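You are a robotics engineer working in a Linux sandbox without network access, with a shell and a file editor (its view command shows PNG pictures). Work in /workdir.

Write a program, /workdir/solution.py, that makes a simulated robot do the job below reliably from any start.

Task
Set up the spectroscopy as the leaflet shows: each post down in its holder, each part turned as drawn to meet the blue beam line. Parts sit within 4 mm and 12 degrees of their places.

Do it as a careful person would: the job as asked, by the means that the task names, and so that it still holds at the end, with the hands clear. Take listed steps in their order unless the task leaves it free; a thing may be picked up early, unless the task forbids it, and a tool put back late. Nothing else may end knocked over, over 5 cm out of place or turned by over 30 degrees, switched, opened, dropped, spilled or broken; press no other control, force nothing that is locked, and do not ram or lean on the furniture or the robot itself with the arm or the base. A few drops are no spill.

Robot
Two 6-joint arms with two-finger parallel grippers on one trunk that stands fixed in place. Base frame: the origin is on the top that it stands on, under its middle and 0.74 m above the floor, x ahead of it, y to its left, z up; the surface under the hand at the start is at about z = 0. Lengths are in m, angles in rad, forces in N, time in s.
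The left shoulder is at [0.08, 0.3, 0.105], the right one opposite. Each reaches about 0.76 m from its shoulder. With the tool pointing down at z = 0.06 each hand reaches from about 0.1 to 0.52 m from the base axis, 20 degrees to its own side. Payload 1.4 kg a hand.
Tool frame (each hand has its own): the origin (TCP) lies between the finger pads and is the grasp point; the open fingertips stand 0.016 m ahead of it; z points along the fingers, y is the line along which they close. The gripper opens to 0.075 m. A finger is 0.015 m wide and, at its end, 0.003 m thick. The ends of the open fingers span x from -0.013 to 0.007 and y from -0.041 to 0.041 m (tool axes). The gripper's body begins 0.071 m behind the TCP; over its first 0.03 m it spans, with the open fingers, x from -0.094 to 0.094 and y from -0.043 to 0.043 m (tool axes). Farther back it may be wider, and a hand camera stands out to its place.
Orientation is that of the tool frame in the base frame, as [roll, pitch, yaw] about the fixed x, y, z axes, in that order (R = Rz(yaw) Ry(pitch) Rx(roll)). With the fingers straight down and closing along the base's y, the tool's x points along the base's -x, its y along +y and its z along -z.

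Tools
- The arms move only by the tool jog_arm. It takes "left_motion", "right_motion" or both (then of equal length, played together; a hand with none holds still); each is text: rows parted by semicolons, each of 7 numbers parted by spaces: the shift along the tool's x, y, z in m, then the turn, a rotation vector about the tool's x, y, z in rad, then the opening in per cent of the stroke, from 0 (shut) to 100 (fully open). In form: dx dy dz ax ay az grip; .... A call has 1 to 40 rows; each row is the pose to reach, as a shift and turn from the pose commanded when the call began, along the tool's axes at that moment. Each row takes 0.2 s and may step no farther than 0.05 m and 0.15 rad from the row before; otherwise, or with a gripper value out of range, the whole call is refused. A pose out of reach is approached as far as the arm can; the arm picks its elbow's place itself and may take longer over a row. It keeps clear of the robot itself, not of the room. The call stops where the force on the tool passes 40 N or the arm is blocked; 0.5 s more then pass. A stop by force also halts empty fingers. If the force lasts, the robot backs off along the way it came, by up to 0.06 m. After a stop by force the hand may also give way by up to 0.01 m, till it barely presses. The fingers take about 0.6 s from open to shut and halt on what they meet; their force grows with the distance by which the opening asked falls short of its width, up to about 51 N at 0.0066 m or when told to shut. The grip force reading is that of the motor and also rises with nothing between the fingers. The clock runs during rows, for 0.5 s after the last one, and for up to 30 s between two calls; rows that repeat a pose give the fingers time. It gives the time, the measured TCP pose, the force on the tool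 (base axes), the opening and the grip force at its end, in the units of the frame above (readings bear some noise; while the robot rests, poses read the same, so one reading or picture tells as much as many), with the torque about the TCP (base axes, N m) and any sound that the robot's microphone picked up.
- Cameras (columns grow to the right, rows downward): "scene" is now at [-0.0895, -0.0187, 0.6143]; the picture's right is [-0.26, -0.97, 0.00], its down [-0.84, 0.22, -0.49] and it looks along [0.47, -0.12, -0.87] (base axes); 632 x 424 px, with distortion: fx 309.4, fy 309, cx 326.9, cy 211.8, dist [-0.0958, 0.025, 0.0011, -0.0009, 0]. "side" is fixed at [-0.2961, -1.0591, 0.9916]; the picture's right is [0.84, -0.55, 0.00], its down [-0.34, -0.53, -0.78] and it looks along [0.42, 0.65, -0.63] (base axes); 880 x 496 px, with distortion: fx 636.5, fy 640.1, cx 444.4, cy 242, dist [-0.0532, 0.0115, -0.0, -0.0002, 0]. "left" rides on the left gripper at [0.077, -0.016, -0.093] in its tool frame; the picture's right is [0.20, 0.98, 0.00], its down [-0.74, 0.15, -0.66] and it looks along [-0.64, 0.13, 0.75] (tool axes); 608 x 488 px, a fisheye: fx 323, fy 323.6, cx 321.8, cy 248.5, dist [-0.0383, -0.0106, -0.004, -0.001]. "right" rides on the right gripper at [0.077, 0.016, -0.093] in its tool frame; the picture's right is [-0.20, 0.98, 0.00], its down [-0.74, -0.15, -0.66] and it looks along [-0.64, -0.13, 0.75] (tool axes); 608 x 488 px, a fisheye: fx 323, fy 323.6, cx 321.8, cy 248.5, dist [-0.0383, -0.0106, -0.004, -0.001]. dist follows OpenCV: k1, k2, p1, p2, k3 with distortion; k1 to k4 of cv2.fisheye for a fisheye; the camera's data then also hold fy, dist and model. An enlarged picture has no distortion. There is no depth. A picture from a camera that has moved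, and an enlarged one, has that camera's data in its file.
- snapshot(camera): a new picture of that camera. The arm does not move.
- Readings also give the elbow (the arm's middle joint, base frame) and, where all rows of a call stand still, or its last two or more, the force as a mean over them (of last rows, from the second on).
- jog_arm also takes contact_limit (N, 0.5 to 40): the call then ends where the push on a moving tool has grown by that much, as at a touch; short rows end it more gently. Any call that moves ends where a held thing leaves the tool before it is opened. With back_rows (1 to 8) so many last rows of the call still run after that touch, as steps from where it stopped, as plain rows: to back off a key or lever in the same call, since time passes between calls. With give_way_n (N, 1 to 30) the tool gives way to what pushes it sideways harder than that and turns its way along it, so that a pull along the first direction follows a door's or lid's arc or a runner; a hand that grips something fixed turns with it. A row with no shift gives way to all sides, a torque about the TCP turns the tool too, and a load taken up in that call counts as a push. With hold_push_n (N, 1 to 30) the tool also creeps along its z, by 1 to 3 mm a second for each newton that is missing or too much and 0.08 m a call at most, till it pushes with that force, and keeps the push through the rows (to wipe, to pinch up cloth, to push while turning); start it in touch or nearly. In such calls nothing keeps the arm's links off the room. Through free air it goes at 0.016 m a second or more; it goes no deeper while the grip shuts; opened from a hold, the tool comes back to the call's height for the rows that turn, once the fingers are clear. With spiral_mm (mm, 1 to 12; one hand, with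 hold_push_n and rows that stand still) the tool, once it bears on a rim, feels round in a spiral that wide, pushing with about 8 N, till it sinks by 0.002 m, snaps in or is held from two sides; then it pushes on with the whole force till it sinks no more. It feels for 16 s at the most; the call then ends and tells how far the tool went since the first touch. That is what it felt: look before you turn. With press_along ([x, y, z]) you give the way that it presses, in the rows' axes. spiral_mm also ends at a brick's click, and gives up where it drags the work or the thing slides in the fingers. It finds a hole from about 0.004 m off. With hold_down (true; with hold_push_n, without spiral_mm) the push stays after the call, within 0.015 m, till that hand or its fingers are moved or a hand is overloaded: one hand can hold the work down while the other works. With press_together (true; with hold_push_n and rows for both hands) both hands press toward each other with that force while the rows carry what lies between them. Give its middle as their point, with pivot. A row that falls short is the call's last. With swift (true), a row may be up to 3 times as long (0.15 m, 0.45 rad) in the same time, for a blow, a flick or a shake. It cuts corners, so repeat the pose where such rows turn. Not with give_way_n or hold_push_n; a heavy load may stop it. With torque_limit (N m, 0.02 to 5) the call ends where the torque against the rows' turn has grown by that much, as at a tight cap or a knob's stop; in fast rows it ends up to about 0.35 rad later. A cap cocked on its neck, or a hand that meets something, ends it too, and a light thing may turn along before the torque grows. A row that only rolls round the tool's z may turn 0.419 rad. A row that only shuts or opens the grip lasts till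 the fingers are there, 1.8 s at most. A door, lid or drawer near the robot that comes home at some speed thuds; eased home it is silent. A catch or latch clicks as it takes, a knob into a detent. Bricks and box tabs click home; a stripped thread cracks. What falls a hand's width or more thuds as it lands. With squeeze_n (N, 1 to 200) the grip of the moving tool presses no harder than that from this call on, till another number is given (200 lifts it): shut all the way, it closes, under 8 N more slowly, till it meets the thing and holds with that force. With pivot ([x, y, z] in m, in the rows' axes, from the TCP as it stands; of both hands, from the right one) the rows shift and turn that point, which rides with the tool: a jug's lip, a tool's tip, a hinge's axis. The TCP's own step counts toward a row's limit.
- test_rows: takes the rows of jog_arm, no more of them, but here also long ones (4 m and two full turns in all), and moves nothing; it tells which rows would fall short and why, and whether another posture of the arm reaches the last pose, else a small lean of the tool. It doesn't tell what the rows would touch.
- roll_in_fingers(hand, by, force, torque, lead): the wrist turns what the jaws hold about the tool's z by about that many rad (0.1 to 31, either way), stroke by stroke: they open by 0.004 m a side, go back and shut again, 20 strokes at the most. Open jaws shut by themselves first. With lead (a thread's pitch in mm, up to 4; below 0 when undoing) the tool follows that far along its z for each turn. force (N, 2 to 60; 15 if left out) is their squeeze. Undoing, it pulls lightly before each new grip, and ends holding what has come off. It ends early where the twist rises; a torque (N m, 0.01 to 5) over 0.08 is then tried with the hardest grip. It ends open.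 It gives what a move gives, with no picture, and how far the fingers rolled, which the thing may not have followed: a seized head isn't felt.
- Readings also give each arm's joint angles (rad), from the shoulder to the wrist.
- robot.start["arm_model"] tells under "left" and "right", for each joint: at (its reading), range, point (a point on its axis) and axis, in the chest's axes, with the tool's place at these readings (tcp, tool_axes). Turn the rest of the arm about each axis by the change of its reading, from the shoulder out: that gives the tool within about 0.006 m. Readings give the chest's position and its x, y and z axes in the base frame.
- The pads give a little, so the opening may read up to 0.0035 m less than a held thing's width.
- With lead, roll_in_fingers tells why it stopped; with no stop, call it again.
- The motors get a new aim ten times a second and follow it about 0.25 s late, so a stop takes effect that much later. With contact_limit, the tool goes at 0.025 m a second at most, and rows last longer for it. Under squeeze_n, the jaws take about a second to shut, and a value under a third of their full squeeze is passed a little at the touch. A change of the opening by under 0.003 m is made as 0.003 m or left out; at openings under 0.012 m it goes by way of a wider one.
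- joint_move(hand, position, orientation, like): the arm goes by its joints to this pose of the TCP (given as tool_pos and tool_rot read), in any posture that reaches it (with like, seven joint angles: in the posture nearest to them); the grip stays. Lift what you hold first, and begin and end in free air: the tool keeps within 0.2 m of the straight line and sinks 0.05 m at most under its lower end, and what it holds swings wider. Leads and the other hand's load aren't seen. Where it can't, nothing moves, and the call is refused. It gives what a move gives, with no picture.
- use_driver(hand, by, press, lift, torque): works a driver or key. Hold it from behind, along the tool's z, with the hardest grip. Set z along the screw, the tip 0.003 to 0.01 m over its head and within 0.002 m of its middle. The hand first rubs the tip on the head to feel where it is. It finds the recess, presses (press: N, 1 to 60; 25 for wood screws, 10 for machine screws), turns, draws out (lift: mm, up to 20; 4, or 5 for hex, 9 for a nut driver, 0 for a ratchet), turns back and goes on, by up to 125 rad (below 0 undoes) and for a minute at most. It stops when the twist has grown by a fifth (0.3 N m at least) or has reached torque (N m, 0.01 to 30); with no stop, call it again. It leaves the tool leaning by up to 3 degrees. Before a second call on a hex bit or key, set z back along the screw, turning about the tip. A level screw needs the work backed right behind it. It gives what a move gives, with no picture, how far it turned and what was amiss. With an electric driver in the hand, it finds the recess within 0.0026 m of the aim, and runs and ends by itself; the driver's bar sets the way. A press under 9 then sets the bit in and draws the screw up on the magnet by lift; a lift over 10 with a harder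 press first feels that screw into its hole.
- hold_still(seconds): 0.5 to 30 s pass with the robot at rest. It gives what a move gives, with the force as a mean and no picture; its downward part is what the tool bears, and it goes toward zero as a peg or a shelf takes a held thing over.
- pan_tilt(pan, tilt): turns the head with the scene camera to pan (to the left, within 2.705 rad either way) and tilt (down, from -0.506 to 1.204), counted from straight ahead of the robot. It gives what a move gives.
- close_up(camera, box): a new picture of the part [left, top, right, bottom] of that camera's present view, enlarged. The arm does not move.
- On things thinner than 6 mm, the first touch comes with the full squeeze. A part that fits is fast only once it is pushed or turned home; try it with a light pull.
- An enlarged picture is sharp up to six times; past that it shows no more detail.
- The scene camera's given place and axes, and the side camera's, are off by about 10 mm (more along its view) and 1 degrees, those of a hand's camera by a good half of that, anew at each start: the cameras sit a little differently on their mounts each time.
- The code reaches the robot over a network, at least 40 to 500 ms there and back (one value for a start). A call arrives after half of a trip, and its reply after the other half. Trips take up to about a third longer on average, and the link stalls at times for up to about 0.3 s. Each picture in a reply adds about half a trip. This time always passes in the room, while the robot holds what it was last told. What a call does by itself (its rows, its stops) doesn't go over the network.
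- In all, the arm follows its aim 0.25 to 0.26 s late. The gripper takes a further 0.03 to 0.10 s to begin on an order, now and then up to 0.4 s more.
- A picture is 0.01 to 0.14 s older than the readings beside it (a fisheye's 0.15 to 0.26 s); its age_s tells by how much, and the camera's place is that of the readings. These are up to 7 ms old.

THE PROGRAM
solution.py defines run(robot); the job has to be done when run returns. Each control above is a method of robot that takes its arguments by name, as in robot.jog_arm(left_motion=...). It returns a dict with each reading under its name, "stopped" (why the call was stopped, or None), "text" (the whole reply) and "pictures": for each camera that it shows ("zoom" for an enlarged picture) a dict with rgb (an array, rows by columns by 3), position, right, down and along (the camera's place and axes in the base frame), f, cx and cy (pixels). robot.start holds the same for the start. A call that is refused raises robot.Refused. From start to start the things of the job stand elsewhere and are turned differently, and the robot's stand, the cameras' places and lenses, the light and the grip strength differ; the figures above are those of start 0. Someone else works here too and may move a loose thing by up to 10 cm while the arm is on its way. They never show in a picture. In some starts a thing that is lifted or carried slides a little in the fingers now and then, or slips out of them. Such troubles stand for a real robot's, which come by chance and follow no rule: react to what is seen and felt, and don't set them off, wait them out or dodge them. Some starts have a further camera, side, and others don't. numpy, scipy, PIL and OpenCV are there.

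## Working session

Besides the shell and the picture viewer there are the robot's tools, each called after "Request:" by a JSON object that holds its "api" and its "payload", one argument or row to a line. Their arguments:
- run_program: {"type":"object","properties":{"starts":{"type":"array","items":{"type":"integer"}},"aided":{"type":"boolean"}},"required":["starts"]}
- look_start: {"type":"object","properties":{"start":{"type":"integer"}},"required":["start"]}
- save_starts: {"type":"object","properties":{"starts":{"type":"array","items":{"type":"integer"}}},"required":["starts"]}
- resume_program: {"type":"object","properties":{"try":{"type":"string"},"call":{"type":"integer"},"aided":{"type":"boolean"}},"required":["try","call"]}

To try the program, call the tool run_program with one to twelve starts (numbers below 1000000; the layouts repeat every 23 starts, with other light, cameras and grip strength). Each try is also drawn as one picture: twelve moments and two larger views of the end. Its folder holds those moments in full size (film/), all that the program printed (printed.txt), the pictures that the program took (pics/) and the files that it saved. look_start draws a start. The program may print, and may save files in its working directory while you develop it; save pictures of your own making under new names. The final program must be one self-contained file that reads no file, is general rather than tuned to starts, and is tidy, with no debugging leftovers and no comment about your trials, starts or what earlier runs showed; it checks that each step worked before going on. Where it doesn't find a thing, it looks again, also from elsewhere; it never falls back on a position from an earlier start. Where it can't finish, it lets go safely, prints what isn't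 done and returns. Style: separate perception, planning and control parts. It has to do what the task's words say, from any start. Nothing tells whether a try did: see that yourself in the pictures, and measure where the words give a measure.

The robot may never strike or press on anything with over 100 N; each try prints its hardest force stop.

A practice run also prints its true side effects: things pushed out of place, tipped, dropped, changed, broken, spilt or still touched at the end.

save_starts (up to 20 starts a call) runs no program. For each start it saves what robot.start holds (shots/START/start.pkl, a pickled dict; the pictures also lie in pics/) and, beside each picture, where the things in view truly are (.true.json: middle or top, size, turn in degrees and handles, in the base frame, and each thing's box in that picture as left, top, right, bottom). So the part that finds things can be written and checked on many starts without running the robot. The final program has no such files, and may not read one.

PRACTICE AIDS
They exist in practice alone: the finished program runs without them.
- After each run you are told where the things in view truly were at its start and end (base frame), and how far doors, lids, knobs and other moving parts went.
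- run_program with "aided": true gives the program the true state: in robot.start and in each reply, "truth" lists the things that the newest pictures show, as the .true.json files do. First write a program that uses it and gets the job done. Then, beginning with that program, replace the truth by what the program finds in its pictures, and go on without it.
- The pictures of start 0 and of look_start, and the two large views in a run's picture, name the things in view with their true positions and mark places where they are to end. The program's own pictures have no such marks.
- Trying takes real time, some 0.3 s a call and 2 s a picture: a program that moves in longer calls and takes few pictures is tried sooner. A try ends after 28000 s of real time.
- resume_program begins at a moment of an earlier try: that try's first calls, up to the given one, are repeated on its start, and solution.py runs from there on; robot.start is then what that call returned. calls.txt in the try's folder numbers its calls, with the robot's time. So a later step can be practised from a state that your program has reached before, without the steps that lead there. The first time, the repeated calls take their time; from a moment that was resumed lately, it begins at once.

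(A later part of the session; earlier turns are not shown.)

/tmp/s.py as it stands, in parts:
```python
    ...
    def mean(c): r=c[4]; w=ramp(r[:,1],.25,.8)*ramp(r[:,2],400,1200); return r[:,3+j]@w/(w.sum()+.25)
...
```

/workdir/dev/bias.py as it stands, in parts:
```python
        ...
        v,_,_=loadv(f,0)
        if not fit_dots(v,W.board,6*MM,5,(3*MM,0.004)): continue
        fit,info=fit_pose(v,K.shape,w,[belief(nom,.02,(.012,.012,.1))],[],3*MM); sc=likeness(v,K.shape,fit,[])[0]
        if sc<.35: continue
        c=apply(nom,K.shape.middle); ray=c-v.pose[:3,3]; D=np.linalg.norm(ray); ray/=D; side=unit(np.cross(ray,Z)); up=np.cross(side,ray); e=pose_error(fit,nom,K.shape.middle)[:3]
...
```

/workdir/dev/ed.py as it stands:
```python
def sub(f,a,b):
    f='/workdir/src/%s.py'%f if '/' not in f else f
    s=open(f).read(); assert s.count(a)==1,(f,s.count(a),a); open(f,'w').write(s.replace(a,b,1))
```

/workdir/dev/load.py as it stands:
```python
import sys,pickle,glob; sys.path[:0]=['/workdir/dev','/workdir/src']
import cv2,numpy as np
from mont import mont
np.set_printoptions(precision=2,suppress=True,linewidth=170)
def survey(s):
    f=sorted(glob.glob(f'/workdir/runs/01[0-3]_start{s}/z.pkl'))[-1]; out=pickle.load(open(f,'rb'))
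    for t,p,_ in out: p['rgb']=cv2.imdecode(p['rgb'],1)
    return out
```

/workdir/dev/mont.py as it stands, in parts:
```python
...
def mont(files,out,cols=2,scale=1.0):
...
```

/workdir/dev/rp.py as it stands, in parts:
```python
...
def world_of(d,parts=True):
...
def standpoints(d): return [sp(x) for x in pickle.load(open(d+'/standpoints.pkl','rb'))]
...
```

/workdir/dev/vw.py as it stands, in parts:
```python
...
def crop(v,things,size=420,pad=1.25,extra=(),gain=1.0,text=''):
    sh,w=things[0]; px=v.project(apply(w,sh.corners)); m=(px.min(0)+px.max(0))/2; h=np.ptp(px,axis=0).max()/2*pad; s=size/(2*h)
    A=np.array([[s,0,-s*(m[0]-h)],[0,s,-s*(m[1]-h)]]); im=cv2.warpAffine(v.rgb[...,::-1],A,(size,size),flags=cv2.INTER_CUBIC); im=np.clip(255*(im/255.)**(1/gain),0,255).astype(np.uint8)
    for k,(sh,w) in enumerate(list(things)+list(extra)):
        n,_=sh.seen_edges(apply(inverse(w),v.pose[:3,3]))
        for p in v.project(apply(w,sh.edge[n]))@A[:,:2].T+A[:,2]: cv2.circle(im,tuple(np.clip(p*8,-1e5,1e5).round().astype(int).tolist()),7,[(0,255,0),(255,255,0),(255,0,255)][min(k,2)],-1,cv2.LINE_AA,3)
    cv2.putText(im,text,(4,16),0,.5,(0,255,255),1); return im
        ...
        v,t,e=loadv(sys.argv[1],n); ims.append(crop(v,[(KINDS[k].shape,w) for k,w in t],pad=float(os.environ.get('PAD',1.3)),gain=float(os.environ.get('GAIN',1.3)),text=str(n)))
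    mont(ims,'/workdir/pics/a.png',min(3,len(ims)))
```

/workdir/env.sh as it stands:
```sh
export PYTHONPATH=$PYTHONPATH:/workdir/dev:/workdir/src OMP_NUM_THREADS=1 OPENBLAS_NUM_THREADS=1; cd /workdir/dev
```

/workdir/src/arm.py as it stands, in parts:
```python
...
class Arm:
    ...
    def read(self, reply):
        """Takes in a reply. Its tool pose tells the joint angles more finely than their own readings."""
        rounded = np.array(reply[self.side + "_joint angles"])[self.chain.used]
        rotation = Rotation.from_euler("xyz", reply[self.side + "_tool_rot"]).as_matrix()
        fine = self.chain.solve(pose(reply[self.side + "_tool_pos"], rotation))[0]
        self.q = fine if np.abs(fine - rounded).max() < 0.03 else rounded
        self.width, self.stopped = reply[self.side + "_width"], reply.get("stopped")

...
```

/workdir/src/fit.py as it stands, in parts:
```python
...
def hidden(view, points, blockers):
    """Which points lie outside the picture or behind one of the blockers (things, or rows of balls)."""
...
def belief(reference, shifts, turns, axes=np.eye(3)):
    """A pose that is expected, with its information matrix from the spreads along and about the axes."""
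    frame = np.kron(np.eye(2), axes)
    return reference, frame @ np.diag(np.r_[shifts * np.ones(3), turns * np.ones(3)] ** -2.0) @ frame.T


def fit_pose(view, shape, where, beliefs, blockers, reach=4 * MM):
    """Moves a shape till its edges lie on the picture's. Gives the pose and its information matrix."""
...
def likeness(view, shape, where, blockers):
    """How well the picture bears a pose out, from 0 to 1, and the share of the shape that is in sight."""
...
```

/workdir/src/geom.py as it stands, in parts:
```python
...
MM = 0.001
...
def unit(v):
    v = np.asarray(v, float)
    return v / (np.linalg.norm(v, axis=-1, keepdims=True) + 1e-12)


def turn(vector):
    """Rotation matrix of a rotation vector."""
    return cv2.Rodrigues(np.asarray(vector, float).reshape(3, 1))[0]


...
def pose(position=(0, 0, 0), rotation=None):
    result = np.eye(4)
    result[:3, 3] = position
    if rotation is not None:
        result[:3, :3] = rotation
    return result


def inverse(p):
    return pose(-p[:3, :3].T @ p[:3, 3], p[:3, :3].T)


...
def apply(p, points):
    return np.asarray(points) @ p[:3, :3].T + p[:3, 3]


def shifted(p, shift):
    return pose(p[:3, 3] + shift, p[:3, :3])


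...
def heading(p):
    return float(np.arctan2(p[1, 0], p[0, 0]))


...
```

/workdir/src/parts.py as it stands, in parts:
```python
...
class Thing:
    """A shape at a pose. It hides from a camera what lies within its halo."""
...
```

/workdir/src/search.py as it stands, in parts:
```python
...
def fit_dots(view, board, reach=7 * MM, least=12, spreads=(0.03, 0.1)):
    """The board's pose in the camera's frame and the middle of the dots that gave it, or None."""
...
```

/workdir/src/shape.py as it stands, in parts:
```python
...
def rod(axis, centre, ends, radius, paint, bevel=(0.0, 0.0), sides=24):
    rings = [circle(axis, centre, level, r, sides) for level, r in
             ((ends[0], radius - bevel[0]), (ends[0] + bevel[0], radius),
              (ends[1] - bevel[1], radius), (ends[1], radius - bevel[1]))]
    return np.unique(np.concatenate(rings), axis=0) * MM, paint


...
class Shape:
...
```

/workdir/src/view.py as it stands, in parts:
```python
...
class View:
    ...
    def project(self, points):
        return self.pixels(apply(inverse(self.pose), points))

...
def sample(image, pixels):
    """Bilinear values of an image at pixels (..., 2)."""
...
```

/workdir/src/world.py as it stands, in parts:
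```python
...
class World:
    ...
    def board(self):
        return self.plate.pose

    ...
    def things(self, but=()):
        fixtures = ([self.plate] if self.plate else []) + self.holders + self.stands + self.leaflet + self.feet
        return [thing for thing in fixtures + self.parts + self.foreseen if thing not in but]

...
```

```bash
cd /workdir; . env.sh; sed -n 1,28p ../src/parts.py; sed -n 37,60p ../src/parts.py; sed -n 135,191p ../src/parts.py; cat ../src/search.py | sed -n 45,102p; cat ../src/calib.py
```

```text
from shape import *
#--
# ======================================================================
# The kit: shapes in mm, with the origin under the middle, z up and the front toward +y
# ======================================================================

SIGNS = (-1, 1)


def post(length):
    return rod(2, (0, 0), (0, length), 6.35, "steel", (0.8, 0))


def square(half_x, half_y, z):
    return [(-half_x, -half_y, z), (half_x, -half_y, z), (half_x, half_y, z), (-half_x, half_y, z)]


def mirror_shape():
    pieces = [post(53), block((-22, 22), (-6.9, 6.9), (53, 69.2), "red", 2),
              block((5.8, 22), (-6.9, 6.9), (53, 97), "red", 2),
              block((-20.4, 20.4), (11.5, 20.4), (54.6, 95.4), "red", 2),
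              rod(1, (0, 75), (20.4, 24.4), 14.1, "black")]
    for s in SIGNS:
        pieces += [rod(1, (14 * s, 75 + 14 * s), (-20.5, 11.5), 2.8, "steel", sides=16),
                   rod(1, (14 * s, 75 + 14 * s), (-30.3, -20.5), 7.2, "steel", sides=16)]
    return Shape(pieces, [outline(circle(1, (0, 75), 24.4, 11.5), Y)])



def detector_shape():
    return Shape([post(56.7), block((-18, 18), (-10.8, 10.8), (56.7, 93.8), "green", 1),
                  rod(2, (0, 0), (93.8, 105), 5, "steel", sides=16), rod(1, (0, 75), (10.8, 16.2), 12.2, "steel")],
                 [outline(circle(1, (0, 75), 16.2, 5), Y)])


def collimator_shape():
    return Shape([post(58), block((-17, 17), (-5.9, 5.9), (58, 92), "blue", 1.1),
                  rod(1, (0, 75), (-14, 15.9), 6.1, "steel", sides=16),
                  rod(1, (0, 75), (-24.2, -14), 4.6, "green", sides=16)])


def waveplate_shape():
    return Shape([post(52), block((-8, 8), (-6, 6), (52, 55), "black"), rod(1, (0, 75), (-6, 6), 21, "gold", sides=32),
                  rod(1, (0, 75), (-7.5, 7.5), 18.25, "gold")],
                 [outline(circle(1, (0, 75), 7.5 * s, 9), s * Y) for s in SIGNS])


def iris_shape():
    return Shape([post(56.8), block((-7, 7), (-5, 5), (56.8, 60), "black"),
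                  rod(1, (0, 75.2), (-5, 5), 17, "black", sides=32), rod(2, (0, 0), (91, 101), 2, "steel", sides=16)],
                 [outline(circle(1, (0, 75.2), 5 * s, 11), s * Y) for s in SIGNS])

        Kind("iris", iris_shape(), "black", 2,
             [((0, 0, 87), Y, 10, 0), ((0, 0, 75), X, 34, 0.8)]
             + [((10 * s, 0, 82), Y, 10, 0.5) for s in SIGNS] + by_post),
        Kind("waveplate", waveplate_shape(), "gold", 2,
             [((0, 0, 87), Y, 15, 0), ((0, 0, 75), X, 42, 0.8)]
             + [((10 * s, 0, 83), Y, 15, 0.5) for s in SIGNS] + by_post),
        Kind("collimator", collimator_shape(), "blue", 1,
             [((0, 0, 80), X, 34, 0)] + [((13 * s, 0, 86), Y, 11.8, 0.8) for s in SIGNS] + by_post),
        Kind("cube", cube_shape(), None, 2, cube_grips, 15, has_post=False),
        Kind("cell", cell_shape(), "gold", 2, cell_grips, 12, has_post=False),
        Kind("jacket", jacket_shape(), "orange", 2, jacket_grips, 20, has_post=False)]
    return {kind.name: kind for kind in kinds}


KINDS = make_kinds()

# The breadboard, with x to the right and y to the top of the leaflet's view from above.
BOARD_TOP, HOLDER_TOP, HOLDER_FLOOR = 22.7 * MM, 55.7 * MM, 25.7 * MM
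DOTS = np.array([(x, y, 23) for x in np.arange(-137.5, 140, 25) for y in np.arange(-100, 101, 25)]) * MM

# The leaflet's steps in order, four to a picture. Each has a kind of part; either its holder, or its height on
# the parts that bear it; and the turn in degrees that takes the kind's front (+y) to where it is drawn.
STEPS = {name: (KINDS["mirror" if "mirror" in name else name], seat, degrees) for name, seat, degrees in (
    ("end mirror", (-128, 72), -90), ("cradle", (-42, 72), 0), ("cube table", (42, 72), 0),
    ("back mirror", (121, 88), 135), ("front mirror", (121, -88), 45), ("detector", (42, 0), 0),
    ("cube", (65, "cube table"), 0), ("cell", (62.4, "cradle"), 0),
    ("iris", (38, -72), 90), ("waveplate", (-38, -72), 90), ("collimator", (-115, -72), -90),
    ("jacket", (61.4, "cradle", "cell"), 0))}
STAGES = [list(STEPS)[first:first + 4] for first in range(0, len(STEPS), 4)]
HOLDERS = np.array([seat for kind, seat, _ in STEPS.values() if kind.has_post]) * MM

PLATE = Shape([block((-150, 150), (-112.5, 112.5), (10, 22.7), "grey")], spacing=8 * MM)
HOLDER = Shape([rod(2, (0, 0), (22.7, 55.7), 12, "black")], spacing=4 * MM)
BOARD = Shape(PLATE.pieces + [rod(2, seat / MM, (22.7, 55.7), 12, "black", sides=12) for seat in HOLDERS],
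              spacing=5 * MM)
STANDS = [Shape([block((-x, x), (-y, y), (0, 26), "black")], spacing=6 * MM) for x, y in ((68, 103), (66, 60))]
CELL_REST = Shape([block((-28, 28), (-19, 19), (0, 4.4), "black")] + vees((19, 28), 4.4, "black"))
STANDS.append(CELL_REST)
LEAN = turn(Y * np.radians(28))
LEAFLET = Shape([solid([LEAN @ (x, y, z) for x in (0, 2) for y in (-210, 210) for z in (1, 302)], "grey")],
                [outline([LEAN @ corner for corner in ((0, -y, 7), (0, y, 7), (0, y, z), (0, -y, z))], LEAN @ -X)
                 for y, z in ((202, 140), (67.5, 271))], spacing=12 * MM)


class Thing:
    """A shape at a pose. It hides from a camera what lies within its halo."""

    def __init__(self, shape, where, kind=None, halo=0.8 * MM):
        self.shape, self.pose, self.kind, self.halo = shape, where, kind, halo
        self.information, self.seen_in, self.held = np.diag([1e6] * 3 + [1e5] * 3), None, False

    @property
    def centre(self):
        return apply(self.pose, self.shape.middle)

    def clouds(self):
        return [apply(self.pose, corners) for corners, _ in self.shape.pieces]
    return kept


def shows_paint(view, paint, points, radius):
    """Whether the picture has some of that paint (None: some edges) within a radius of each point."""
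    factor = 1.3 ** 3
    maps, reach = view.coarse(factor), radius * view.scale(points) / factor
    found = maps[8 + PAINTS.index(paint)] > 70 if paint else maps[:8].max(0) > 40
    sums, pixels = cv2.integral(found.astype(np.uint8)), view.project(points) / factor + 1
    (left, top), (right, bottom) = (np.clip(pixels + s * reach[:, None], 0, found.shape[::-1]).astype(int).T
                                    for s in SIGNS)
    area = sums[bottom, right] - sums[top, right] - sums[bottom, left] + sums[top, left]
    return area * (radius / reach) ** 2 > 60 * MM ** 2


def board_dots(view, board):
    """Pixels of the dark dots seen on and about the board, found in a picture as from above."""
    grid = np.mgrid[-140:141:1 / 1.5, -180:181:1 / 1.5][::-1] * MM
    pixels = view.project(apply(board, np.stack([*grid, np.full_like(grid[0], DOTS[0, 2])], -1)))
    flat = sample(np.log(view.rgb.astype(np.float32).mean(2) + 8), pixels)
    disc = cv2.getStructuringElement(cv2.MORPH_ELLIPSE, (17, 17))
    depth = cv2.morphologyEx(cv2.GaussianBlur(flat, (0, 0), 1), cv2.MORPH_CLOSE, disc) - flat
    stats = cv2.connectedComponentsWithStats(((depth > 0.22) & view.inside(pixels)).astype(np.uint8))[2]
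    dots = []
    for x, y, width, height, area in stats[1:]:
        if max(25, 0.6 * width * height) < area < 130 and max(width, height) < min(16, 1.6 * min(width, height)):
            patch = np.s_[max(y - 1, 0):y + height + 1, max(x - 1, 0):x + width + 1]
            weight = 1 - np.exp(-depth[patch])
            weight = np.maximum(weight - 0.3 * weight.max(), 0)[..., None]
            dots.append((pixels[patch] * weight).sum((0, 1)) / weight.sum())
    return np.reshape(dots, (-1, 2))


def fit_dots(view, board, reach=7 * MM, least=12, spreads=(0.03, 0.1)):
    """The board's pose in the camera's frame and the middle of the dots that gave it, or None."""
    dots, start = board_dots(view, board), inverse(view.pose) @ board
    if len(dots) < least:
        return None
    tree, local = cKDTree(dots), start
    for tolerance in (reach, 0.6 * reach, 2.5 * MM, 1.2 * MM, 0.7 * MM):
        points = apply(local, DOTS)
        distance, nearest = tree.query(view.pixels(points))
        met = distance < np.maximum(tolerance * view.focal[0] / np.linalg.norm(points, axis=1), 0.8)
        if met.sum() < least:
            return None
        middle = DOTS[met].mean(0)

        def moved(x):
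            return start @ pose(middle) @ nudge(x) @ pose(-middle)

        def misses(x):
            pixels = view.pixels(apply(moved(x), DOTS[met]))
            return np.r_[(pixels - dots[nearest[met]]).ravel(), 0.3 * x / np.repeat(spreads, 3)]

        local = moved(least_squares(misses, np.zeros(6), loss="soft_l1", f_scale=0.5, x_scale=[0.1] * 3 + [1] * 3,
                                    max_nfev=12).x)
    on_board = np.all(np.abs(apply(inverse(board), view.on_level(dots, DOTS[0, 2]))[:, :2]) < (0.15, 0.11), axis=1)
    return (local, middle) if met.sum() > 0.45 * on_board.sum() else None
from world import *
#--
# ======================================================================
# Perception, part 5: calibrating the cameras and the arms on the board's dots
# ======================================================================

# Corners of a finger's outline as its camera sees it, in mm, y counted from the pad.
FINGER_OUTLINE = np.array([(6.5, 22.8, -48.5), (6.7, 7.45, -12.4), (6.7, 2.5, 14.8), (5.9, 0, 14.8), (-6, -0.3, 13.3),
                           (-45.4, 1.9, -30.9)]) * MM


def sight_board(view, board, blockers):
    """Fits the board's dots in a view whose camera may be off by some centimetres and degrees."""
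    turns = [board[:3, :3] @ turn(Z * angle) for angle in np.arange(-0.15, 0.16, 0.05)]
    score, seen = find_fixture([view], BOARD, "black", turns, area_round(board[:3, 3], 0.055), 8 * MM, blockers, 0.06)
    trace('calshot', score)
    return fit_dots(view, seen) if score > 0.2 else None


def calibrate_head(views, board, blockers):
    """Gives the error of the scene camera's mount and the board's pose."""
    for first in (True, False):
        fits = [(view.lens and sight_board(view, board, blockers)) if first else fit_dots(view, board, 4 * MM)
                for view in views]
        sightings = [(view, *fit) for view, fit in zip(views, fits) if fit]
        if not sightings:
            raise Trouble("the breadboard's dots were not found")

        def misses(x):
            flat = pose((*x[6:8], 0), turn(Z * x[8]))
            return np.concatenate([x[:6] / 0.012] + [
                pose_error(view.stated @ nudge(x) @ local, flat, middle) / np.repeat([0.5 * MM, 0.003], 3)
                for view, local, middle in sightings])

        x = least_squares(misses, np.r_[np.zeros(6), board[:2, 3], heading(board)], loss="soft_l1").x
        board = pose((*x[6:8], 0), turn(Z * x[8]))
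        for view in views:
            view.pose = view.stated @ nudge(x)
    return nudge(x), board


def camera_from_fingers(views, opening, stated):
    """The pose of a hand's camera in the frame of its fingers, from their dark outline."""
    picture = np.percentile([view.rgb.mean(2) for view in views], 75, axis=0).astype(np.float32)
    picture = cv2.GaussianBlur(np.log(picture + 15), (0, 0), 0.8)
    lines = [np.linspace(a, b, 2 * count + 1)[1::2]
             for a, b, count in zip(FINGER_OUTLINE, FINGER_OUTLINE[1:], (16, 12, 3, 3, 24))]
    ahead = np.concatenate([line + 0.01 * (line[-1] - line[0]) for line in lines])
    both = np.array([np.concatenate([(points + Y * opening / 2) * (1, sign, 1) for sign in SIGNS])
                     for points in (np.concatenate(lines), ahead)])

    def outline_at(x):
        pixels = views[0].pixels(apply(inverse(stated @ nudge(x)), both))
        return pixels[0], unit(pixels[1] - pixels[0])[:, ::-1] * (1, -1) * np.repeat([1, -1], len(ahead))[:, None]

    def contrast(x):
        pixels, outward = outline_at(x)
        return np.tanh(3 * (sample(picture, pixels + 4 * outward) - sample(picture, pixels - 4 * outward))).sum()

    x = max((np.r_[shift * MM, 0, 0, 0] for shift in np.mgrid[-12:13:2, -12:13:2, -21:22:3].reshape(3, -1).T),
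            key=contrast)
    for reach in (8, 6, 4, 3, 2, 2):
        pixels, outward = outline_at(x)
        steps = np.arange(-reach - 1, reach + 1.1, 0.5)
        profile = sample(picture, pixels[:, None] + steps[:, None] * outward[:, None])
        rise = np.maximum(profile[:, 2:] - profile[:, :-2], 0)
        offset = rise ** 3 @ steps[1:-1] / ((rise ** 3).sum(1) + 1e-9)
        weight = 2 * ramp(rise.max(1), 0, 0.15) / np.hypot(1, 3 * offset / reach)
        x = least_squares(lambda v: np.r_[weight * (((outline_at(v)[0] - pixels) * outward).sum(1) - offset),
                                          v / 0.006], x, x_scale=0.01).x
    return stated @ nudge(x)


class ArmModel:
    """Where the fingers and the camera of an arm truly are, given its joint readings.

    Its errors are a pose of the foot, joint offsets and a pose of the tool."""

    SPREADS = np.r_[[0.008] * 3, [0.015] * 3, [0.03] * 6, [1.2 * MM] * 3, [0.006] * 3]

    def __init__(self, chain, sign):
        self.chain, self.errors, self.sightings, self.calibrated = chain, np.zeros(18), [], False
        axes = np.array([(0.203 * sign, 0.979, 0), (-0.7386, 0.1535 * sign, -0.6565), (-0.6428, 0.1332 * sign, 0.7544)])
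        place = np.array([77.4, -16.2 * sign, -93.6]) * MM
        self.camera = self.stated_camera = pose(place, Rotation.from_matrix(axes.T).as_matrix())

    def tool(self, q, errors=None):
        x = self.errors if errors is None else errors
        return nudge(x[:6]) @ self.chain.forward(q + x[6:12]) @ nudge(x[12:])

    def solve(self, tools):
        """Joint readings at which the fingers are at these poses, and their margin to the limits."""
        x = self.errors
        return self.chain.solve(inverse(nudge(x[:6])) @ tools @ inverse(nudge(x[12:])), x[6:12])

    def learn(self, q, camera, point):
        """Takes in the camera's true pose, as found from dots round a point."""
        self.sightings.append((q, camera, apply(inverse(camera), point)))
        q, cameras, points = (np.array(column) for column in zip(*self.sightings[-60:]))
        spread = 0.5 * MM + 0.002 * np.linalg.norm(points, axis=1, keepdims=True)

        def misses(x):
            model = self.tool(q, x) @ self.camera
            shift = ((model - cameras)[:, :3, :3] @ points[..., None])[..., 0] + (model - cameras)[:, :3, 3]
            twist = np.cross(cameras[:, :3, :3], model[:, :3, :3], axis=1).sum(2) / 2
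            return np.r_[x / self.SPREADS, np.c_[shift / spread, twist / (2 * spread)].ravel()]

        self.errors = least_squares(misses, self.errors, x_scale=self.SPREADS, loss="soft_l1", f_scale=2.5,
                                    max_nfev=10).x
```

```bash
cd /workdir; . env.sh; cat > bias2.py <<'E'
"""holder rim and bore relative to the dots"""
from rp import *
from vw import crop
rows=[]; ims=[]
RIM=Shape([rod(2,(0,0),(55.6,55.7),12,'black',sides=48)],spacing=1.5*MM)
for d in sorted(glob.glob('/workdir/runs/023_*'))[:5]:
    arms,W=world_of(d); S=standpoints(d)
    for vs,bl in S[1:13]:
        v=vs[0]; f=fit_dots(v,W.board,6*MM,12)
        if not f: continue
        v.pose=W.board@inverse(f[0]); g=np.log(v.rgb.astype(np.float32).mean(2)+200)
        for h in W.holders:
            c=apply(h.pose,Z*HOLDER_TOP); ray=c-v.pose[:3,3]; D=np.linalg.norm(ray); ray/=D; el=np.degrees(np.arcsin(-ray[2])); out=unit(ray*(1,1,0)); side=np.cross(out,Z)
            if D>.3 or el>72 or np.linalg.norm(v.project(c)-v.centre)>230 or hidden(v,np.array([c+out*.014,c-out*.014-Z*.033]),bl+W.things(but=[h,W.plate])).any(): continue
            def edge(p,dirn):
                s=np.linspace(-4,4,81)*MM; val=sample(g,v.project(p+s[:,None]*dirn)); dv=np.maximum(np.diff(val),0)**2
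                return (dv@(s[1:]+s[:-1])/2/dv.sum()*1e3) if val[-1]-val[0]>.2 else np.nan
            far=edge(c+out*.012,out); near=edge(c-out*.012-Z*.033,-out); a=edge(c+side*.012-Z*.015,side); b=edge(c-side*.012-Z*.015,-side)
            rows.append((el,D*1e3,far,near,a,b))
            if len(ims)<8 and D<.22: ims.append(crop(v,[(HOLDER,h.pose)],size=320,gain=2,text='%d %.1f %.1f'%(el,far,near)))
r=np.array(rows); np.set_printoptions(precision=2,suppress=True)
for lo,hi in((20,40),(40,50),(50,60),(60,72)):
    m=(r[:,0]>=lo)&(r[:,0]<hi); print(lo,hi,m.sum(),np.nanmedian(r[m],0))
mont(ims,'/workdir/pics/a.png',4)
E
python bias2.py
```

```text
20 40 7 [ 38.17 289.83   1.78  -0.08  -0.27  -0.18]
40 50 22 [ 45.28 265.52   1.53  -0.1   -0.15   0.  ]
50 60 60 [ 55.3  282.81   1.26   0.09  -0.06   0.01]
60 72 72 [ 64.36 262.95   0.87   0.22   0.06   0.14]
```

View /workdir/pics/a.png

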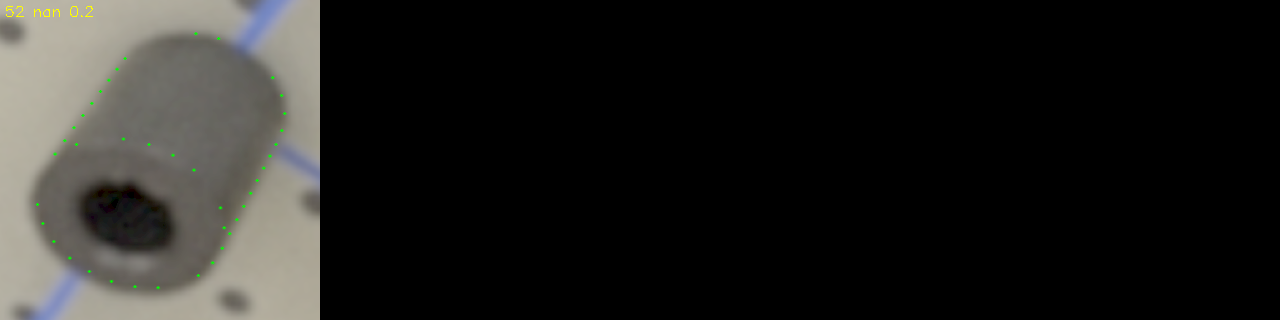

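```bash
cd /workdir; . env.sh; cp -r /workdir/src /workdir/src_bak8; grep -n "22\.7\|BOARD_TOP\|DOTS\[0\|, 23)" ../src/*.py | cut -c1-170; cat ed.py; python - <<'E'
from ed import sub
sub('parts','BOARD_TOP, HOLDER_TOP, HOLDER_FLOOR = 22.7 * MM','BOARD_TOP, HOLDER_TOP, HOLDER_FLOOR = 20.7 * MM')
sub('parts','[(x, y, 23) for x','[(x, y, 21) for x')
sub('parts','(10, 22.7), "grey")','(8, 20.7), "grey")')
sub('parts','rod(2, (0, 0), (22.7, 55.7), 12, "black")','rod(2, (0, 0), (20.7, 55.7), 12, "black")')
sub('parts','rod(2, seat / MM, (22.7, 55.7)','rod(2, seat / MM, (20.7, 55.7)')
E
python - <<'E'
import re
s=open('/workdir/dev/bias.py').read()
s=s.replace("        if not fit_dots(v,W.board,6*MM,5,(3*MM,0.004)): continue\n","        fd=fit_dots(v,W.board,6*MM,5,(3*MM,0.004))\n        if not fd: continue\n        v.pose=W.board@inverse(fd[0]); w=shifted(w,-Z*.0019)\n")
s=s.replace("rows={}","""rows={}
import view as vv
MODE=os.environ.get('MODE','log')
def et(rgb,blur):
    lin=rgb.astype(np.float32)+25
    if MODE=='gamma': lin=255*(rgb.astype(np.float32)/255)**2.2+8
    k=np.ones((5,5),np.uint8); sm=cv2.GaussianBlur(lin,(0,0),blur)
    norm=cv2.GaussianBlur(cv2.dilate(sm,k)+cv2.erode(sm,k),(0,0),1.0)/2
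    dx,dy=(cv2.Scharr(sm,-1,*way,scale=blur/32)/norm for way in((1,0),(0,1)))
    dx,dy=(1.5*d-.5*d.mean(2,keepdims=True) for d in(dx,dy))
    tensor=np.stack([(dx*dx).sum(2),(dx*dy).sum(2),(dy*dy).sum(2)],-1); strength=(tensor[...,0]+tensor[...,2])[::3,::3]
    return tensor,1.5*float(np.sqrt(np.percentile(np.r_[strength[strength>1e-9],0],40)))+0.004
if MODE!='log': vv.edge_tensor=et""")
s=s.replace("'mad',","'score %.2f'%np.mean(r[:,6]),'mad',")
open('/workdir/dev/bias.py','w').write(s)
E
(MODE=log python bias.py > /tmp/b1.txt & MODE=lin python bias.py > /tmp/b2.txt; wait); MODE=gamma python bias.py > /tmp/b3.txt;  tail -n 12 /tmp/b1.txt /tmp/b2.txt /tmp/b3.txt
```

```text
../src/body.py:35:HAND_CORNERS = np.array([(x, y, -86, 17) for x in (-80, -7) for y in (-31, 31)] + [(82, 0, -100, 23)]) * MM
../src/parts.py:152:BOARD_TOP, HOLDER_TOP, HOLDER_FLOOR = 22.7 * MM, 55.7 * MM, 25.7 * MM
../src/parts.py:153:DOTS = np.array([(x, y, 23) for x in np.arange(-137.5, 140, 25) for y in np.arange(-100, 101, 25)]) * MM
../src/parts.py:166:PLATE = Shape([block((-150, 150), (-112.5, 112.5), (10, 22.7), "grey")], spacing=8 * MM)
../src/parts.py:167:HOLDER = Shape([rod(2, (0, 0), (22.7, 55.7), 12, "black")], spacing=4 * MM)
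../src/parts.py:168:BOARD = Shape(PLATE.pieces + [rod(2, seat / MM, (22.7, 55.7), 12, "black", sides=12) for seat in HOLDERS],
../src/plan.py:117:        floor = BOARD_TOP if place.holder is not None else 0.0
../src/search.py:63:    pixels = view.project(apply(board, np.stack([*grid, np.full_like(grid[0], DOTS[0, 2])], -1)))
../src/search.py:101:    on_board = np.all(np.abs(apply(inverse(board), view.on_level(dots, DOTS[0, 2]))[:, :2]) < (0.15, 0.11), axis=1)
../src/world.py:8:LEVELS = (0.0, IN_STAND, ON_CELL_REST, 12 * MM, BOARD_TOP, 26 * MM, HOLDER_FLOOR)
def sub(f,a,b):
    f='/workdir/src/%s.py'%f if '/' not in f else f
    s=open(f).read(); assert s.count(a)==1,(f,s.count(a),a); open(f,'w').write(s.replace(a,b,1))
==> /tmp/b1.txt <==
mirror      128 D,elev,ray,side,up,z med [182.1  61.8   0.3   0.2   0.1  -0.1] score 0.40 mad [1.  0.4 0.4 0.9]
cradle      19 D,elev,ray,side,up,z med [178.4  53.5  -0.4  -0.1   0.3   0.4] score 0.40 mad [1.1 0.1 0.3 0.6]
cube table  50 D,elev,ray,side,up,z med [176.5  51.1   0.7   0.   -0.1  -0.6] score 0.47 mad [0.8 0.1 0.2 0.4]
detector    28 D,elev,ray,side,up,z med [184.3  50.8   2.1   0.1  -0.1  -1.6] score 0.52 mad [0.8 0.1 0.1 0.6]
cube        15 D,elev,ray,side,up,z med [165.2  48.6  -2.   -0.2  -0.1   1.5] score 0.44 mad [2.9 0.2 0.2 2.1]
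cell        66 D,elev,ray,side,up,z med [160.   50.6  -1.7  -0.1   0.4   1.5] score 0.48 mad [1.8 0.7 0.6 1.2]
waveplate   12 D,elev,ray,side,up,z med [183.6  53.3   2.4   0.    0.   -1.9] score 0.41 mad [0.5 0.1 0.2 0.5]
collimator  22 D,elev,ray,side,up,z med [191.3  58.4   3.   -0.    0.4  -2.3] score 0.47 mad [0.9 0.1 0.3 0.9]
jacket      12 D,elev,ray,side,up,z med [168.8  48.6   2.1   0.2  -0.   -1.7] score 0.63 mad [0.5 0.7 0.4 0.4]
iris        11 D,elev,ray,side,up,z med [181.7  50.2   3.7   0.    0.1  -2.8] score 0.44 mad [1.7 0.2 0.3 1.6]

==> /tmp/b2.txt <==
mirror      136 D,elev,ray,side,up,z med [183.5  61.9   0.1   0.2   0.1  -0. ] score 0.40 mad [1.  0.3 0.4 0.9]
cradle      19 D,elev,ray,side,up,z med [178.4  53.5  -0.4  -0.1   0.4   0.4] score 0.40 mad [0.9 0.1 0.2 0.5]
cube table  50 D,elev,ray,side,up,z med [176.5  51.1   0.6   0.   -0.1  -0.5] score 0.47 mad [0.8 0.1 0.2 0.3]
detector    28 D,elev,ray,side,up,z med [184.3  50.8   1.8   0.1  -0.1  -1.5] score 0.51 mad [0.8 0.1 0.1 0.6]
cube        15 D,elev,ray,side,up,z med [165.2  48.6  -0.5  -0.2  -0.    0.4] score 0.42 mad [3.3 0.2 0.2 2.3]
cell        66 D,elev,ray,side,up,z med [160.   50.6  -1.8  -0.1   0.4   1.6] score 0.49 mad [1.7 0.7 0.6 1.3]
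waveplate   11 D,elev,ray,side,up,z med [182.7  53.8   2.    0.    0.   -1.6] score 0.41 mad [0.8 0.2 0.2 0.8]
collimator  22 D,elev,ray,side,up,z med [191.3  58.4   2.9  -0.    0.3  -2.1] score 0.47 mad [0.8 0.1 0.3 0.8]
jacket      12 D,elev,ray,side,up,z med [168.8  48.6   2.    0.2  -0.   -1.6] score 0.63 mad [0.4 0.7 0.4 0.3]
iris        11 D,elev,ray,side,up,z med [181.7  50.2   3.2   0.    0.1  -2.5] score 0.44 mad [1.3 0.1 0.3 1.3]

==> /tmp/b3.txt <==
mirror      153 D,elev,ray,side,up,z med [184.1  61.8  -0.4   0.1   0.    0.3] score 0.41 mad [0.8 0.3 0.4 0.7]
cradle      29 D,elev,ray,side,up,z med [178.7  54.5  -0.4  -0.    0.4   0.4] score 0.41 mad [0.8 0.1 0.2 0.6]
cube table  52 D,elev,ray,side,up,z med [176.1  50.6   0.5   0.   -0.1  -0.4] score 0.47 mad [0.4 0.1 0.2 0.3]
detector    28 D,elev,ray,side,up,z med [184.3  50.8   1.1   0.   -0.2  -0.9] score 0.50 mad [0.4 0.1 0.1 0.3]
cube        14 D,elev,ray,side,up,z med [164.3  48.9   2.4  -0.2   0.2  -1.8] score 0.41 mad [4.3 0.2 0.5 2.8]
cell        66 D,elev,ray,side,up,z med [160.   50.6  -2.   -0.1   0.5   1.7] score 0.51 mad [1.7 0.8 0.6 1.4]
waveplate   12 D,elev,ray,side,up,z med [183.6  53.3   0.9   0.    0.   -0.8] score 0.41 mad [0.3 0.1 0.1 0.3]
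collimator  22 D,elev,ray,side,up,z med [191.3  58.4   2.3  -0.1   0.3  -1.7] score 0.48 mad [0.6 0.1 0.2 0.6]
jacket      12 D,elev,ray,side,up,z med [168.8  48.6   1.2   0.2  -0.   -1. ] score 0.62 mad [0.4 0.7 0.4 0.3]
iris        8 D,elev,ray,side,up,z med [182.   50.1   1.9   0.   -0.   -1.8] score 0.44 mad [1.7 0.1 0.3 1.3]
```

```bash
cd /workdir; . env.sh; python - <<'E'
s=open('/workdir/dev/bias.py').read()
s=s.replace("        fit,info=fit_pose(v,K.shape,w,[belief(nom,.02,(.012,.012,.1))],[],3*MM); sc=likeness(v,K.shape,fit,[])[0]\n",
"""        bl=[Thing(KINDS[{'cube':'cube table','cell':'cradle'}[k]].shape,W.board@pose((*HOLDERS[n],HOLDER_FLOOR),turn(Z*heading(loc))))] if k in('cube','cell') else [W.holders[n]]
        fit,info=fit_pose(v,K.shape,nom if k=='cube' else w,[belief(nom,.02,(.012,.012,.1))],bl,3*MM); sc=likeness(v,K.shape,fit,bl)[0]
        if len(sys.argv)>1 and sc>.35: ims.append(crop(v,[(K.shape,fit)],size=300,gain=1.2))
""").replace("rows={}\n","rows={}; ims=[]\n",1)+"if ims: mont(ims[:15],'/workdir/pics/a.png',5)\n"
open('/workdir/dev/bias.py','w').write(s)
E
MODE=log python bias.py cube | cut -c1-120; MODE=gamma python bias.py cube | cut -c1-120
```

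```text
cube        17 D,elev,ray,side,up,z med [165.2  48.1  -2.3  -0.1  -0.1   1.5] score 0.51 mad [1.3 0.1 0.3 1.1]
[[157.6  49.2  -1.7  -0.2   0.2   1.5   0.5]
 [172.4  48.6  -2.3  -0.    0.    1.7   0.6]
 [161.2  46.3  -3.7  -0.2  -0.1   2.6   0.5]
 [165.2  77.9   0.3  -0.1   0.1  -0.2   0.6]
 [163.3  77.4   0.6  -0.1   0.1  -0.6   0.6]
 [170.2  76.4  -6.   -2.2   0.4   5.9   0.4]
 [160.4  17.8  -3.3  -0.4  -0.3   0.7   0.5]
 [161.   44.1  -0.7   0.3  -0.4   0.2   0.5]
 [152.7  52.1  -1.6  -0.1  -0.1   1.2   0.6]
 [178.8  82.2  -2.3  -2.8  -1.9   2.1   0.6]
 [161.9  24.9  -3.2  -0.   -0.1   1.2   0.4]
 [170.8  74.7   2.   -0.2   0.   -2.    0.6]
 [180.4  45.7  -2.6   0.1   0.2   2.    0.5]
 [166.6  45.3  -3.2  -0.2  -0.3   2.1   0.5]
 [173.   32.9  -3.   -0.1  -0.1   1.6   0.4]
 [159.9  30.8  -1.9  -0.2  -0.2   0.8   0.5]
 [172.7  48.1  -6.2  -0.1  -0.2   4.5   0.4]]
cube        16 D,elev,ray,side,up,z med [164.3  47.2   0.   -0.1   0.   -0.2] score 0.49 mad [2.6 0.2 0.3 1.1]
[[157.6  49.2   0.   -0.1   0.4   0.2   0.4]
 [172.4  48.6  -0.1   0.1   0.1   0.1   0.5]
 [161.2  46.3   3.3  -0.1   0.3  -2.2   0.5]
 [165.2  77.9   2.5  -0.1   0.2  -2.4   0.5]
 [163.3  77.4   2.7  -0.1   0.3  -2.5   0.5]
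 [160.4  17.8  -3.6  -0.4  -0.3   0.8   0.5]
 [161.   44.1  -0.1   0.4  -0.3  -0.1   0.4]
 [152.7  52.1   0.3  -0.1  -0.   -0.2   0.5]
 [178.8  82.2   0.1  -2.8  -1.9  -0.3   0.5]
 [161.9  24.9  -2.2  -0.   -0.    0.9   0.4]
 [170.8  74.7   2.8  -0.2   0.   -2.7   0.6]
 [180.4  45.7   1.3   0.2   0.3  -0.7   0.5]
 [166.6  45.3  -0.4   0.1  -0.1   0.2   0.5]
 [173.   32.9  -2.7  -0.1  -0.    1.4   0.4]
 [159.9  30.8  -0.1  -0.2  -0.1  -0.    0.5]
 [172.7  48.1   2.4   0.2   0.2  -1.7   0.4]]
```

View /workdir/pics/a.png

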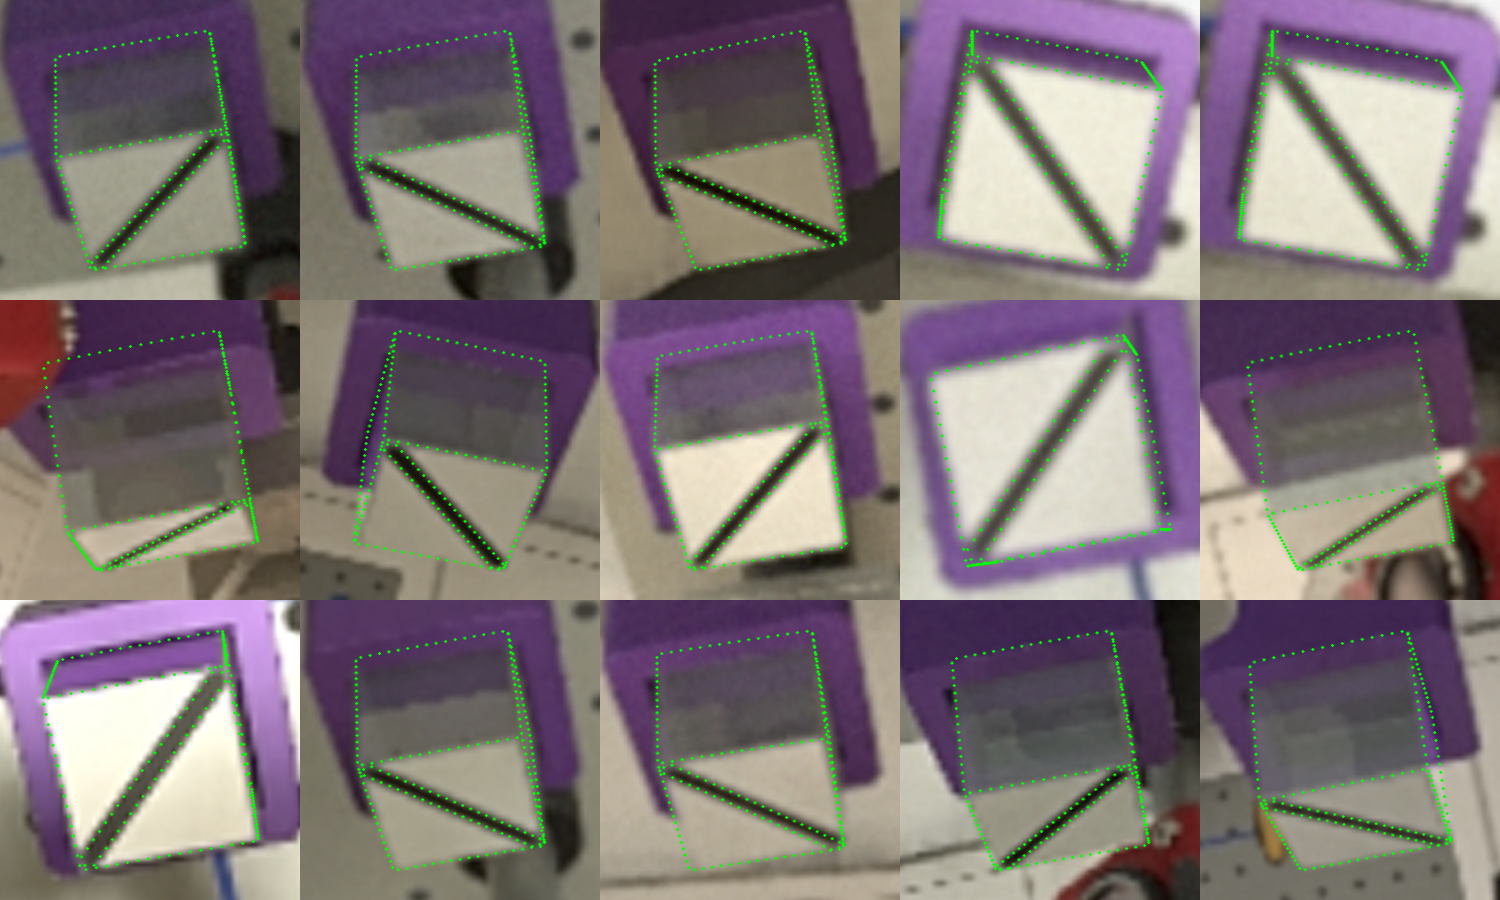

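```bash
cd /workdir; . env.sh; python - <<'E'
import cv2,numpy as np,json,glob
for s in (0,3,7,12,18,22):
  for h in ('left','right'):
    f=glob.glob(f'/workdir/shots/{s}/pics/*_{h}.png')[0]; im=cv2.imread(f).max(2).astype(float); j=json.load(open(f.replace('.png','.json')))
    y,x=np.mgrid[:im.shape[0],:im.shape[1]]; r=np.hypot(x-j['cx'],y-j['cy']); r0=np.hypot(x-304,y-244)
    prof=[np.percentile(im[(r>=a)&(r<a+2)],90) for a in range(296,350,4)]
    print(s,h,round(j['f']),round(j['cx']),round(j['cy']),np.round(prof).astype(int))
E
cat ../src/shape.py | sed -n 60,181p
```

```text
0 left 323 322 248 [223 224 229 230 230 230 230 227 210 203   2   2   2   2]
0 right 323 322 248 [182 183 184 185 185 185 185 186 186 186   2   2   2   2]
3 left 323 322 248 [173 173 173 173 173 173 172 174 174 175   3   3   3   3]
3 right 323 322 248 [188 188 189 189 190 189 189 190 190 191   3   1   1   1]
7 left 323 322 248 [193 206 204 211 214 213 213 195 193 196   2   3   3   3]
7 right 323 322 248 [175 180 181 185 187 185 186 189 191 193  10   1   1   1]
12 left 323 322 248 [222 222 222 223 225 226 226 227 227 226  37   1   1   1]
12 right 323 322 248 [205 207 207 207 210 210 209 218 214 219   4   4   4   4]
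18 left 323 322 248 [183 190 188 188 184 181 174 174 178 184   2   2   2   2]
18 right 323 322 248 [153 153 153 154 155 157 161 164 168 177   3   2   2   2]
22 left 323 322 248 [199 199 200 201 202 203 205 205 206 205   4   4   3   4]
22 right 323 322 248 [194 195 197 198 199 199 201 203 204 201  50   2   3   2]
        self.glances = {}

    @cached_property
    def hull_points(self):
        """Points about 7 mm apart all over the shape, its outermost corners among them."""
        points = np.r_[self.corners[np.argmax(self.corners @ np.r_[SLAB_NORMALS, -SLAB_NORMALS].T, axis=0)], self.skin]
        kept = list(range(18))
        nearest = np.linalg.norm(points[:, None] - points[kept], axis=2).min(1)
        while nearest.max() > 7 * MM:
            kept.append(nearest.argmax())
            nearest = np.minimum(nearest, np.linalg.norm(points - points[kept[-1]], axis=1))
        return points[kept]

    def depths(self, points):
        """How far points lie outside each piece (below zero: inside)."""
        return np.maximum.reduceat(points @ self.planes[:, :3].T + self.planes[:, 3], self.first_plane, axis=-1)

    def _find_edges(self, hulls, outlines, spacing):
        lines = []
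        for number, hull in enumerate(hulls):
            for face, neighbours in enumerate(hull.neighbors):
                for corner, other in enumerate(neighbours):
                    a, b = hull.equations[face, :3], hull.equations[other, :3]
                    if other > face and a @ b < 0.9999:
                        ends = hull.points[np.delete(hull.simplices[face], corner)]
                        lines.append((*ends, a, b, a @ b < 0.88, self.pieces[number][1], number))
        for corners, normal, paint in outlines:
            for a, b in zip(corners, np.roll(corners, -1, axis=0)):
                lines.append((a, b, normal, normal, True, paint, -1))
        rows, rest = [], 0.5
        for a, b, *details in lines:
            rest += np.linalg.norm(b - a) / spacing
            count, rest = int(rest), rest % 1
            rows += [(a + (b - a) * (i + 0.5) / count, unit(b - a), *details) for i in range(count)]
        at, along, first, second, crease, paint, owner = (np.array(column) for column in zip(*rows))
        others = np.arange(len(hulls)) != owner[:, None]
        keep = ~((self.depths(at) < -0.1 * MM) & others).any(1)
        alike = others & (np.array([p for _, p in self.pieces], object) == paint[:, None]) & (owner >= 0)[:, None]
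        for a, b in ((first, second), (second, first)):
            beyond = unit(b - a * (a * b).sum(1, keepdims=True))
            keep &= ~((self.depths(at + 0.4 * MM * beyond - 0.1 * MM * a) < 0) & alike).any(1)
        self.edge, self.edge_along, self.crease = at[keep], along[keep], crease[keep]
        self.edge_faces = np.stack([first[keep], second[keep]], 1)
        self.edge_sharp = np.where((owner < 0) | ((first * second).sum(1) < 0.3), 1.0, 0.4)[keep]

    def _find_skin(self, hulls, spacing):
        random, found = np.random.default_rng(0), []
        for hull, (_, paint) in zip(hulls, self.pieces):
            triangles = hull.points[hull.simplices]
            areas = np.linalg.norm(np.cross(*(triangles[:, 1:] - triangles[:, :1]).swapaxes(0, 1)), axis=1) / 2
            count = int(areas.sum() / spacing ** 2) + 1
            faces = np.searchsorted(np.cumsum(areas), (np.arange(count) + 0.5) * areas.sum() / count)
            points = np.einsum("nk,nkd->nd", random.dirichlet([1, 1, 1], count), triangles[faces])
            found.append(np.c_[points, hull.equations[faces, :3], np.full(count, PAINTS.index(paint))])
        found = np.concatenate(found)
        found = found[self.depths(found[:, :3] + 0.2 * MM * found[:, 3:6]).min(1) > 0]
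        self.skin, self.skin_normal, self.skin_paint = found[:, :3], found[:, 3:6], found[:, 6].astype(int)

    def hides(self, points, eye, grown=-0.15 * MM):
        """Which of the points the shape hides from an eye (all in its own frame)."""
        planes = self.planes.astype(np.float32)
        start = points.astype(np.float32) @ planes[:, :3].T + (planes[:, 3] - np.float32(grown))
        end = planes[:, :3] @ eye.astype(np.float32) + (planes[:, 3] - np.float32(grown))
        with np.errstate(divide="ignore", invalid="ignore"):
            share = start / (start - end)
        enter = np.where(start > 0, np.where(end > 0, 2, share), 0)
        leave = np.where((start <= 0) & (end > 0), share, 1)
        return (np.maximum.reduceat(enter, self.first_plane, axis=1)
                < np.minimum.reduceat(leave, self.first_plane, axis=1)).any(1)

    def seen_edges(self, eye):
        """Numbers of the edge points that an eye sees, and which of them lie on a contour."""
        facing = np.einsum("nkd,nd->nk", self.edge_faces, eye - self.edge) > 0
        contour = facing[:, 0] != facing[:, 1]
        numbers = np.flatnonzero(contour | (self.crease & facing[:, 0]))
        numbers = numbers[~self.hides(self.edge[numbers], eye)]
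        return numbers, contour[numbers]

    def seen_skin(self, eye):
        slant = (self.skin_normal * unit(eye - self.skin)).sum(1)
        numbers = np.flatnonzero(slant > 0.1)
        numbers = numbers[~self.hides(self.skin[numbers], eye)]
        return numbers, slant[numbers]

    def glance(self, eye, count=70):
        """Numbers of a few of the edge points and of the face points in sight from about there."""
        distance = np.linalg.norm(eye - self.middle)
        key = (*np.round(5 * (eye - self.middle) / distance).astype(int), round(np.log(distance)))
        if key not in self.glances:
            edges, contour = self.seen_edges(eye)
            faces, slant = self.seen_skin(eye)
            self.glances[key] = (thinned(edges, np.where(contour, 1.0, 0.6 * self.edge_sharp[edges]), count),
                                 thinned(faces, slant * PAINT_WEIGHTS[self.skin_paint[faces]], count // 2))
        return self.glances[key]

    def distances(self, points):
        """Lower bounds of how far points lie from the shape."""
        if len(self.planes) < 10:
            return self.depths(points).min(1)
        along = points @ SLAB_NORMALS.T
        return (np.abs(along[:, None] - self.slab_middle) - self.slab_half).max(2).min(1)

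    def resting_turns(self):
        """Orientations in which the shape can lie on a flat top, the steadiest first."""
        centre = self.centre_of_mass
        planes = ConvexHull(self.corners).equations
        heights = -(planes[:, :3] @ centre + planes[:, 3])
        normals = []
        for normal in planes[np.argsort(heights), :3]:
            if all(normal @ other < 0.97 for other in normals):
                tipped = unit(normal + 0.2 * unit(np.cross(normal, SLAB_NORMALS + 0.01)))
                tipped = np.r_[tipped, unit(2 * normal - tipped)]
                if ((self.corners - centre) @ tipped.T).max(0).min() > ((self.corners - centre) @ normal).max():
                    normals.append(normal)
        return [turn_between(normal, -Z) for normal in normals]


def thinned(numbers, weights, count):
    """About count of the numbers, evenly drawn by weight."""
    if not len(numbers):
        return numbers
    return numbers[np.searchsorted(np.cumsum(weights), (np.arange(count) + 0.5) * weights.sum() / count)]
```

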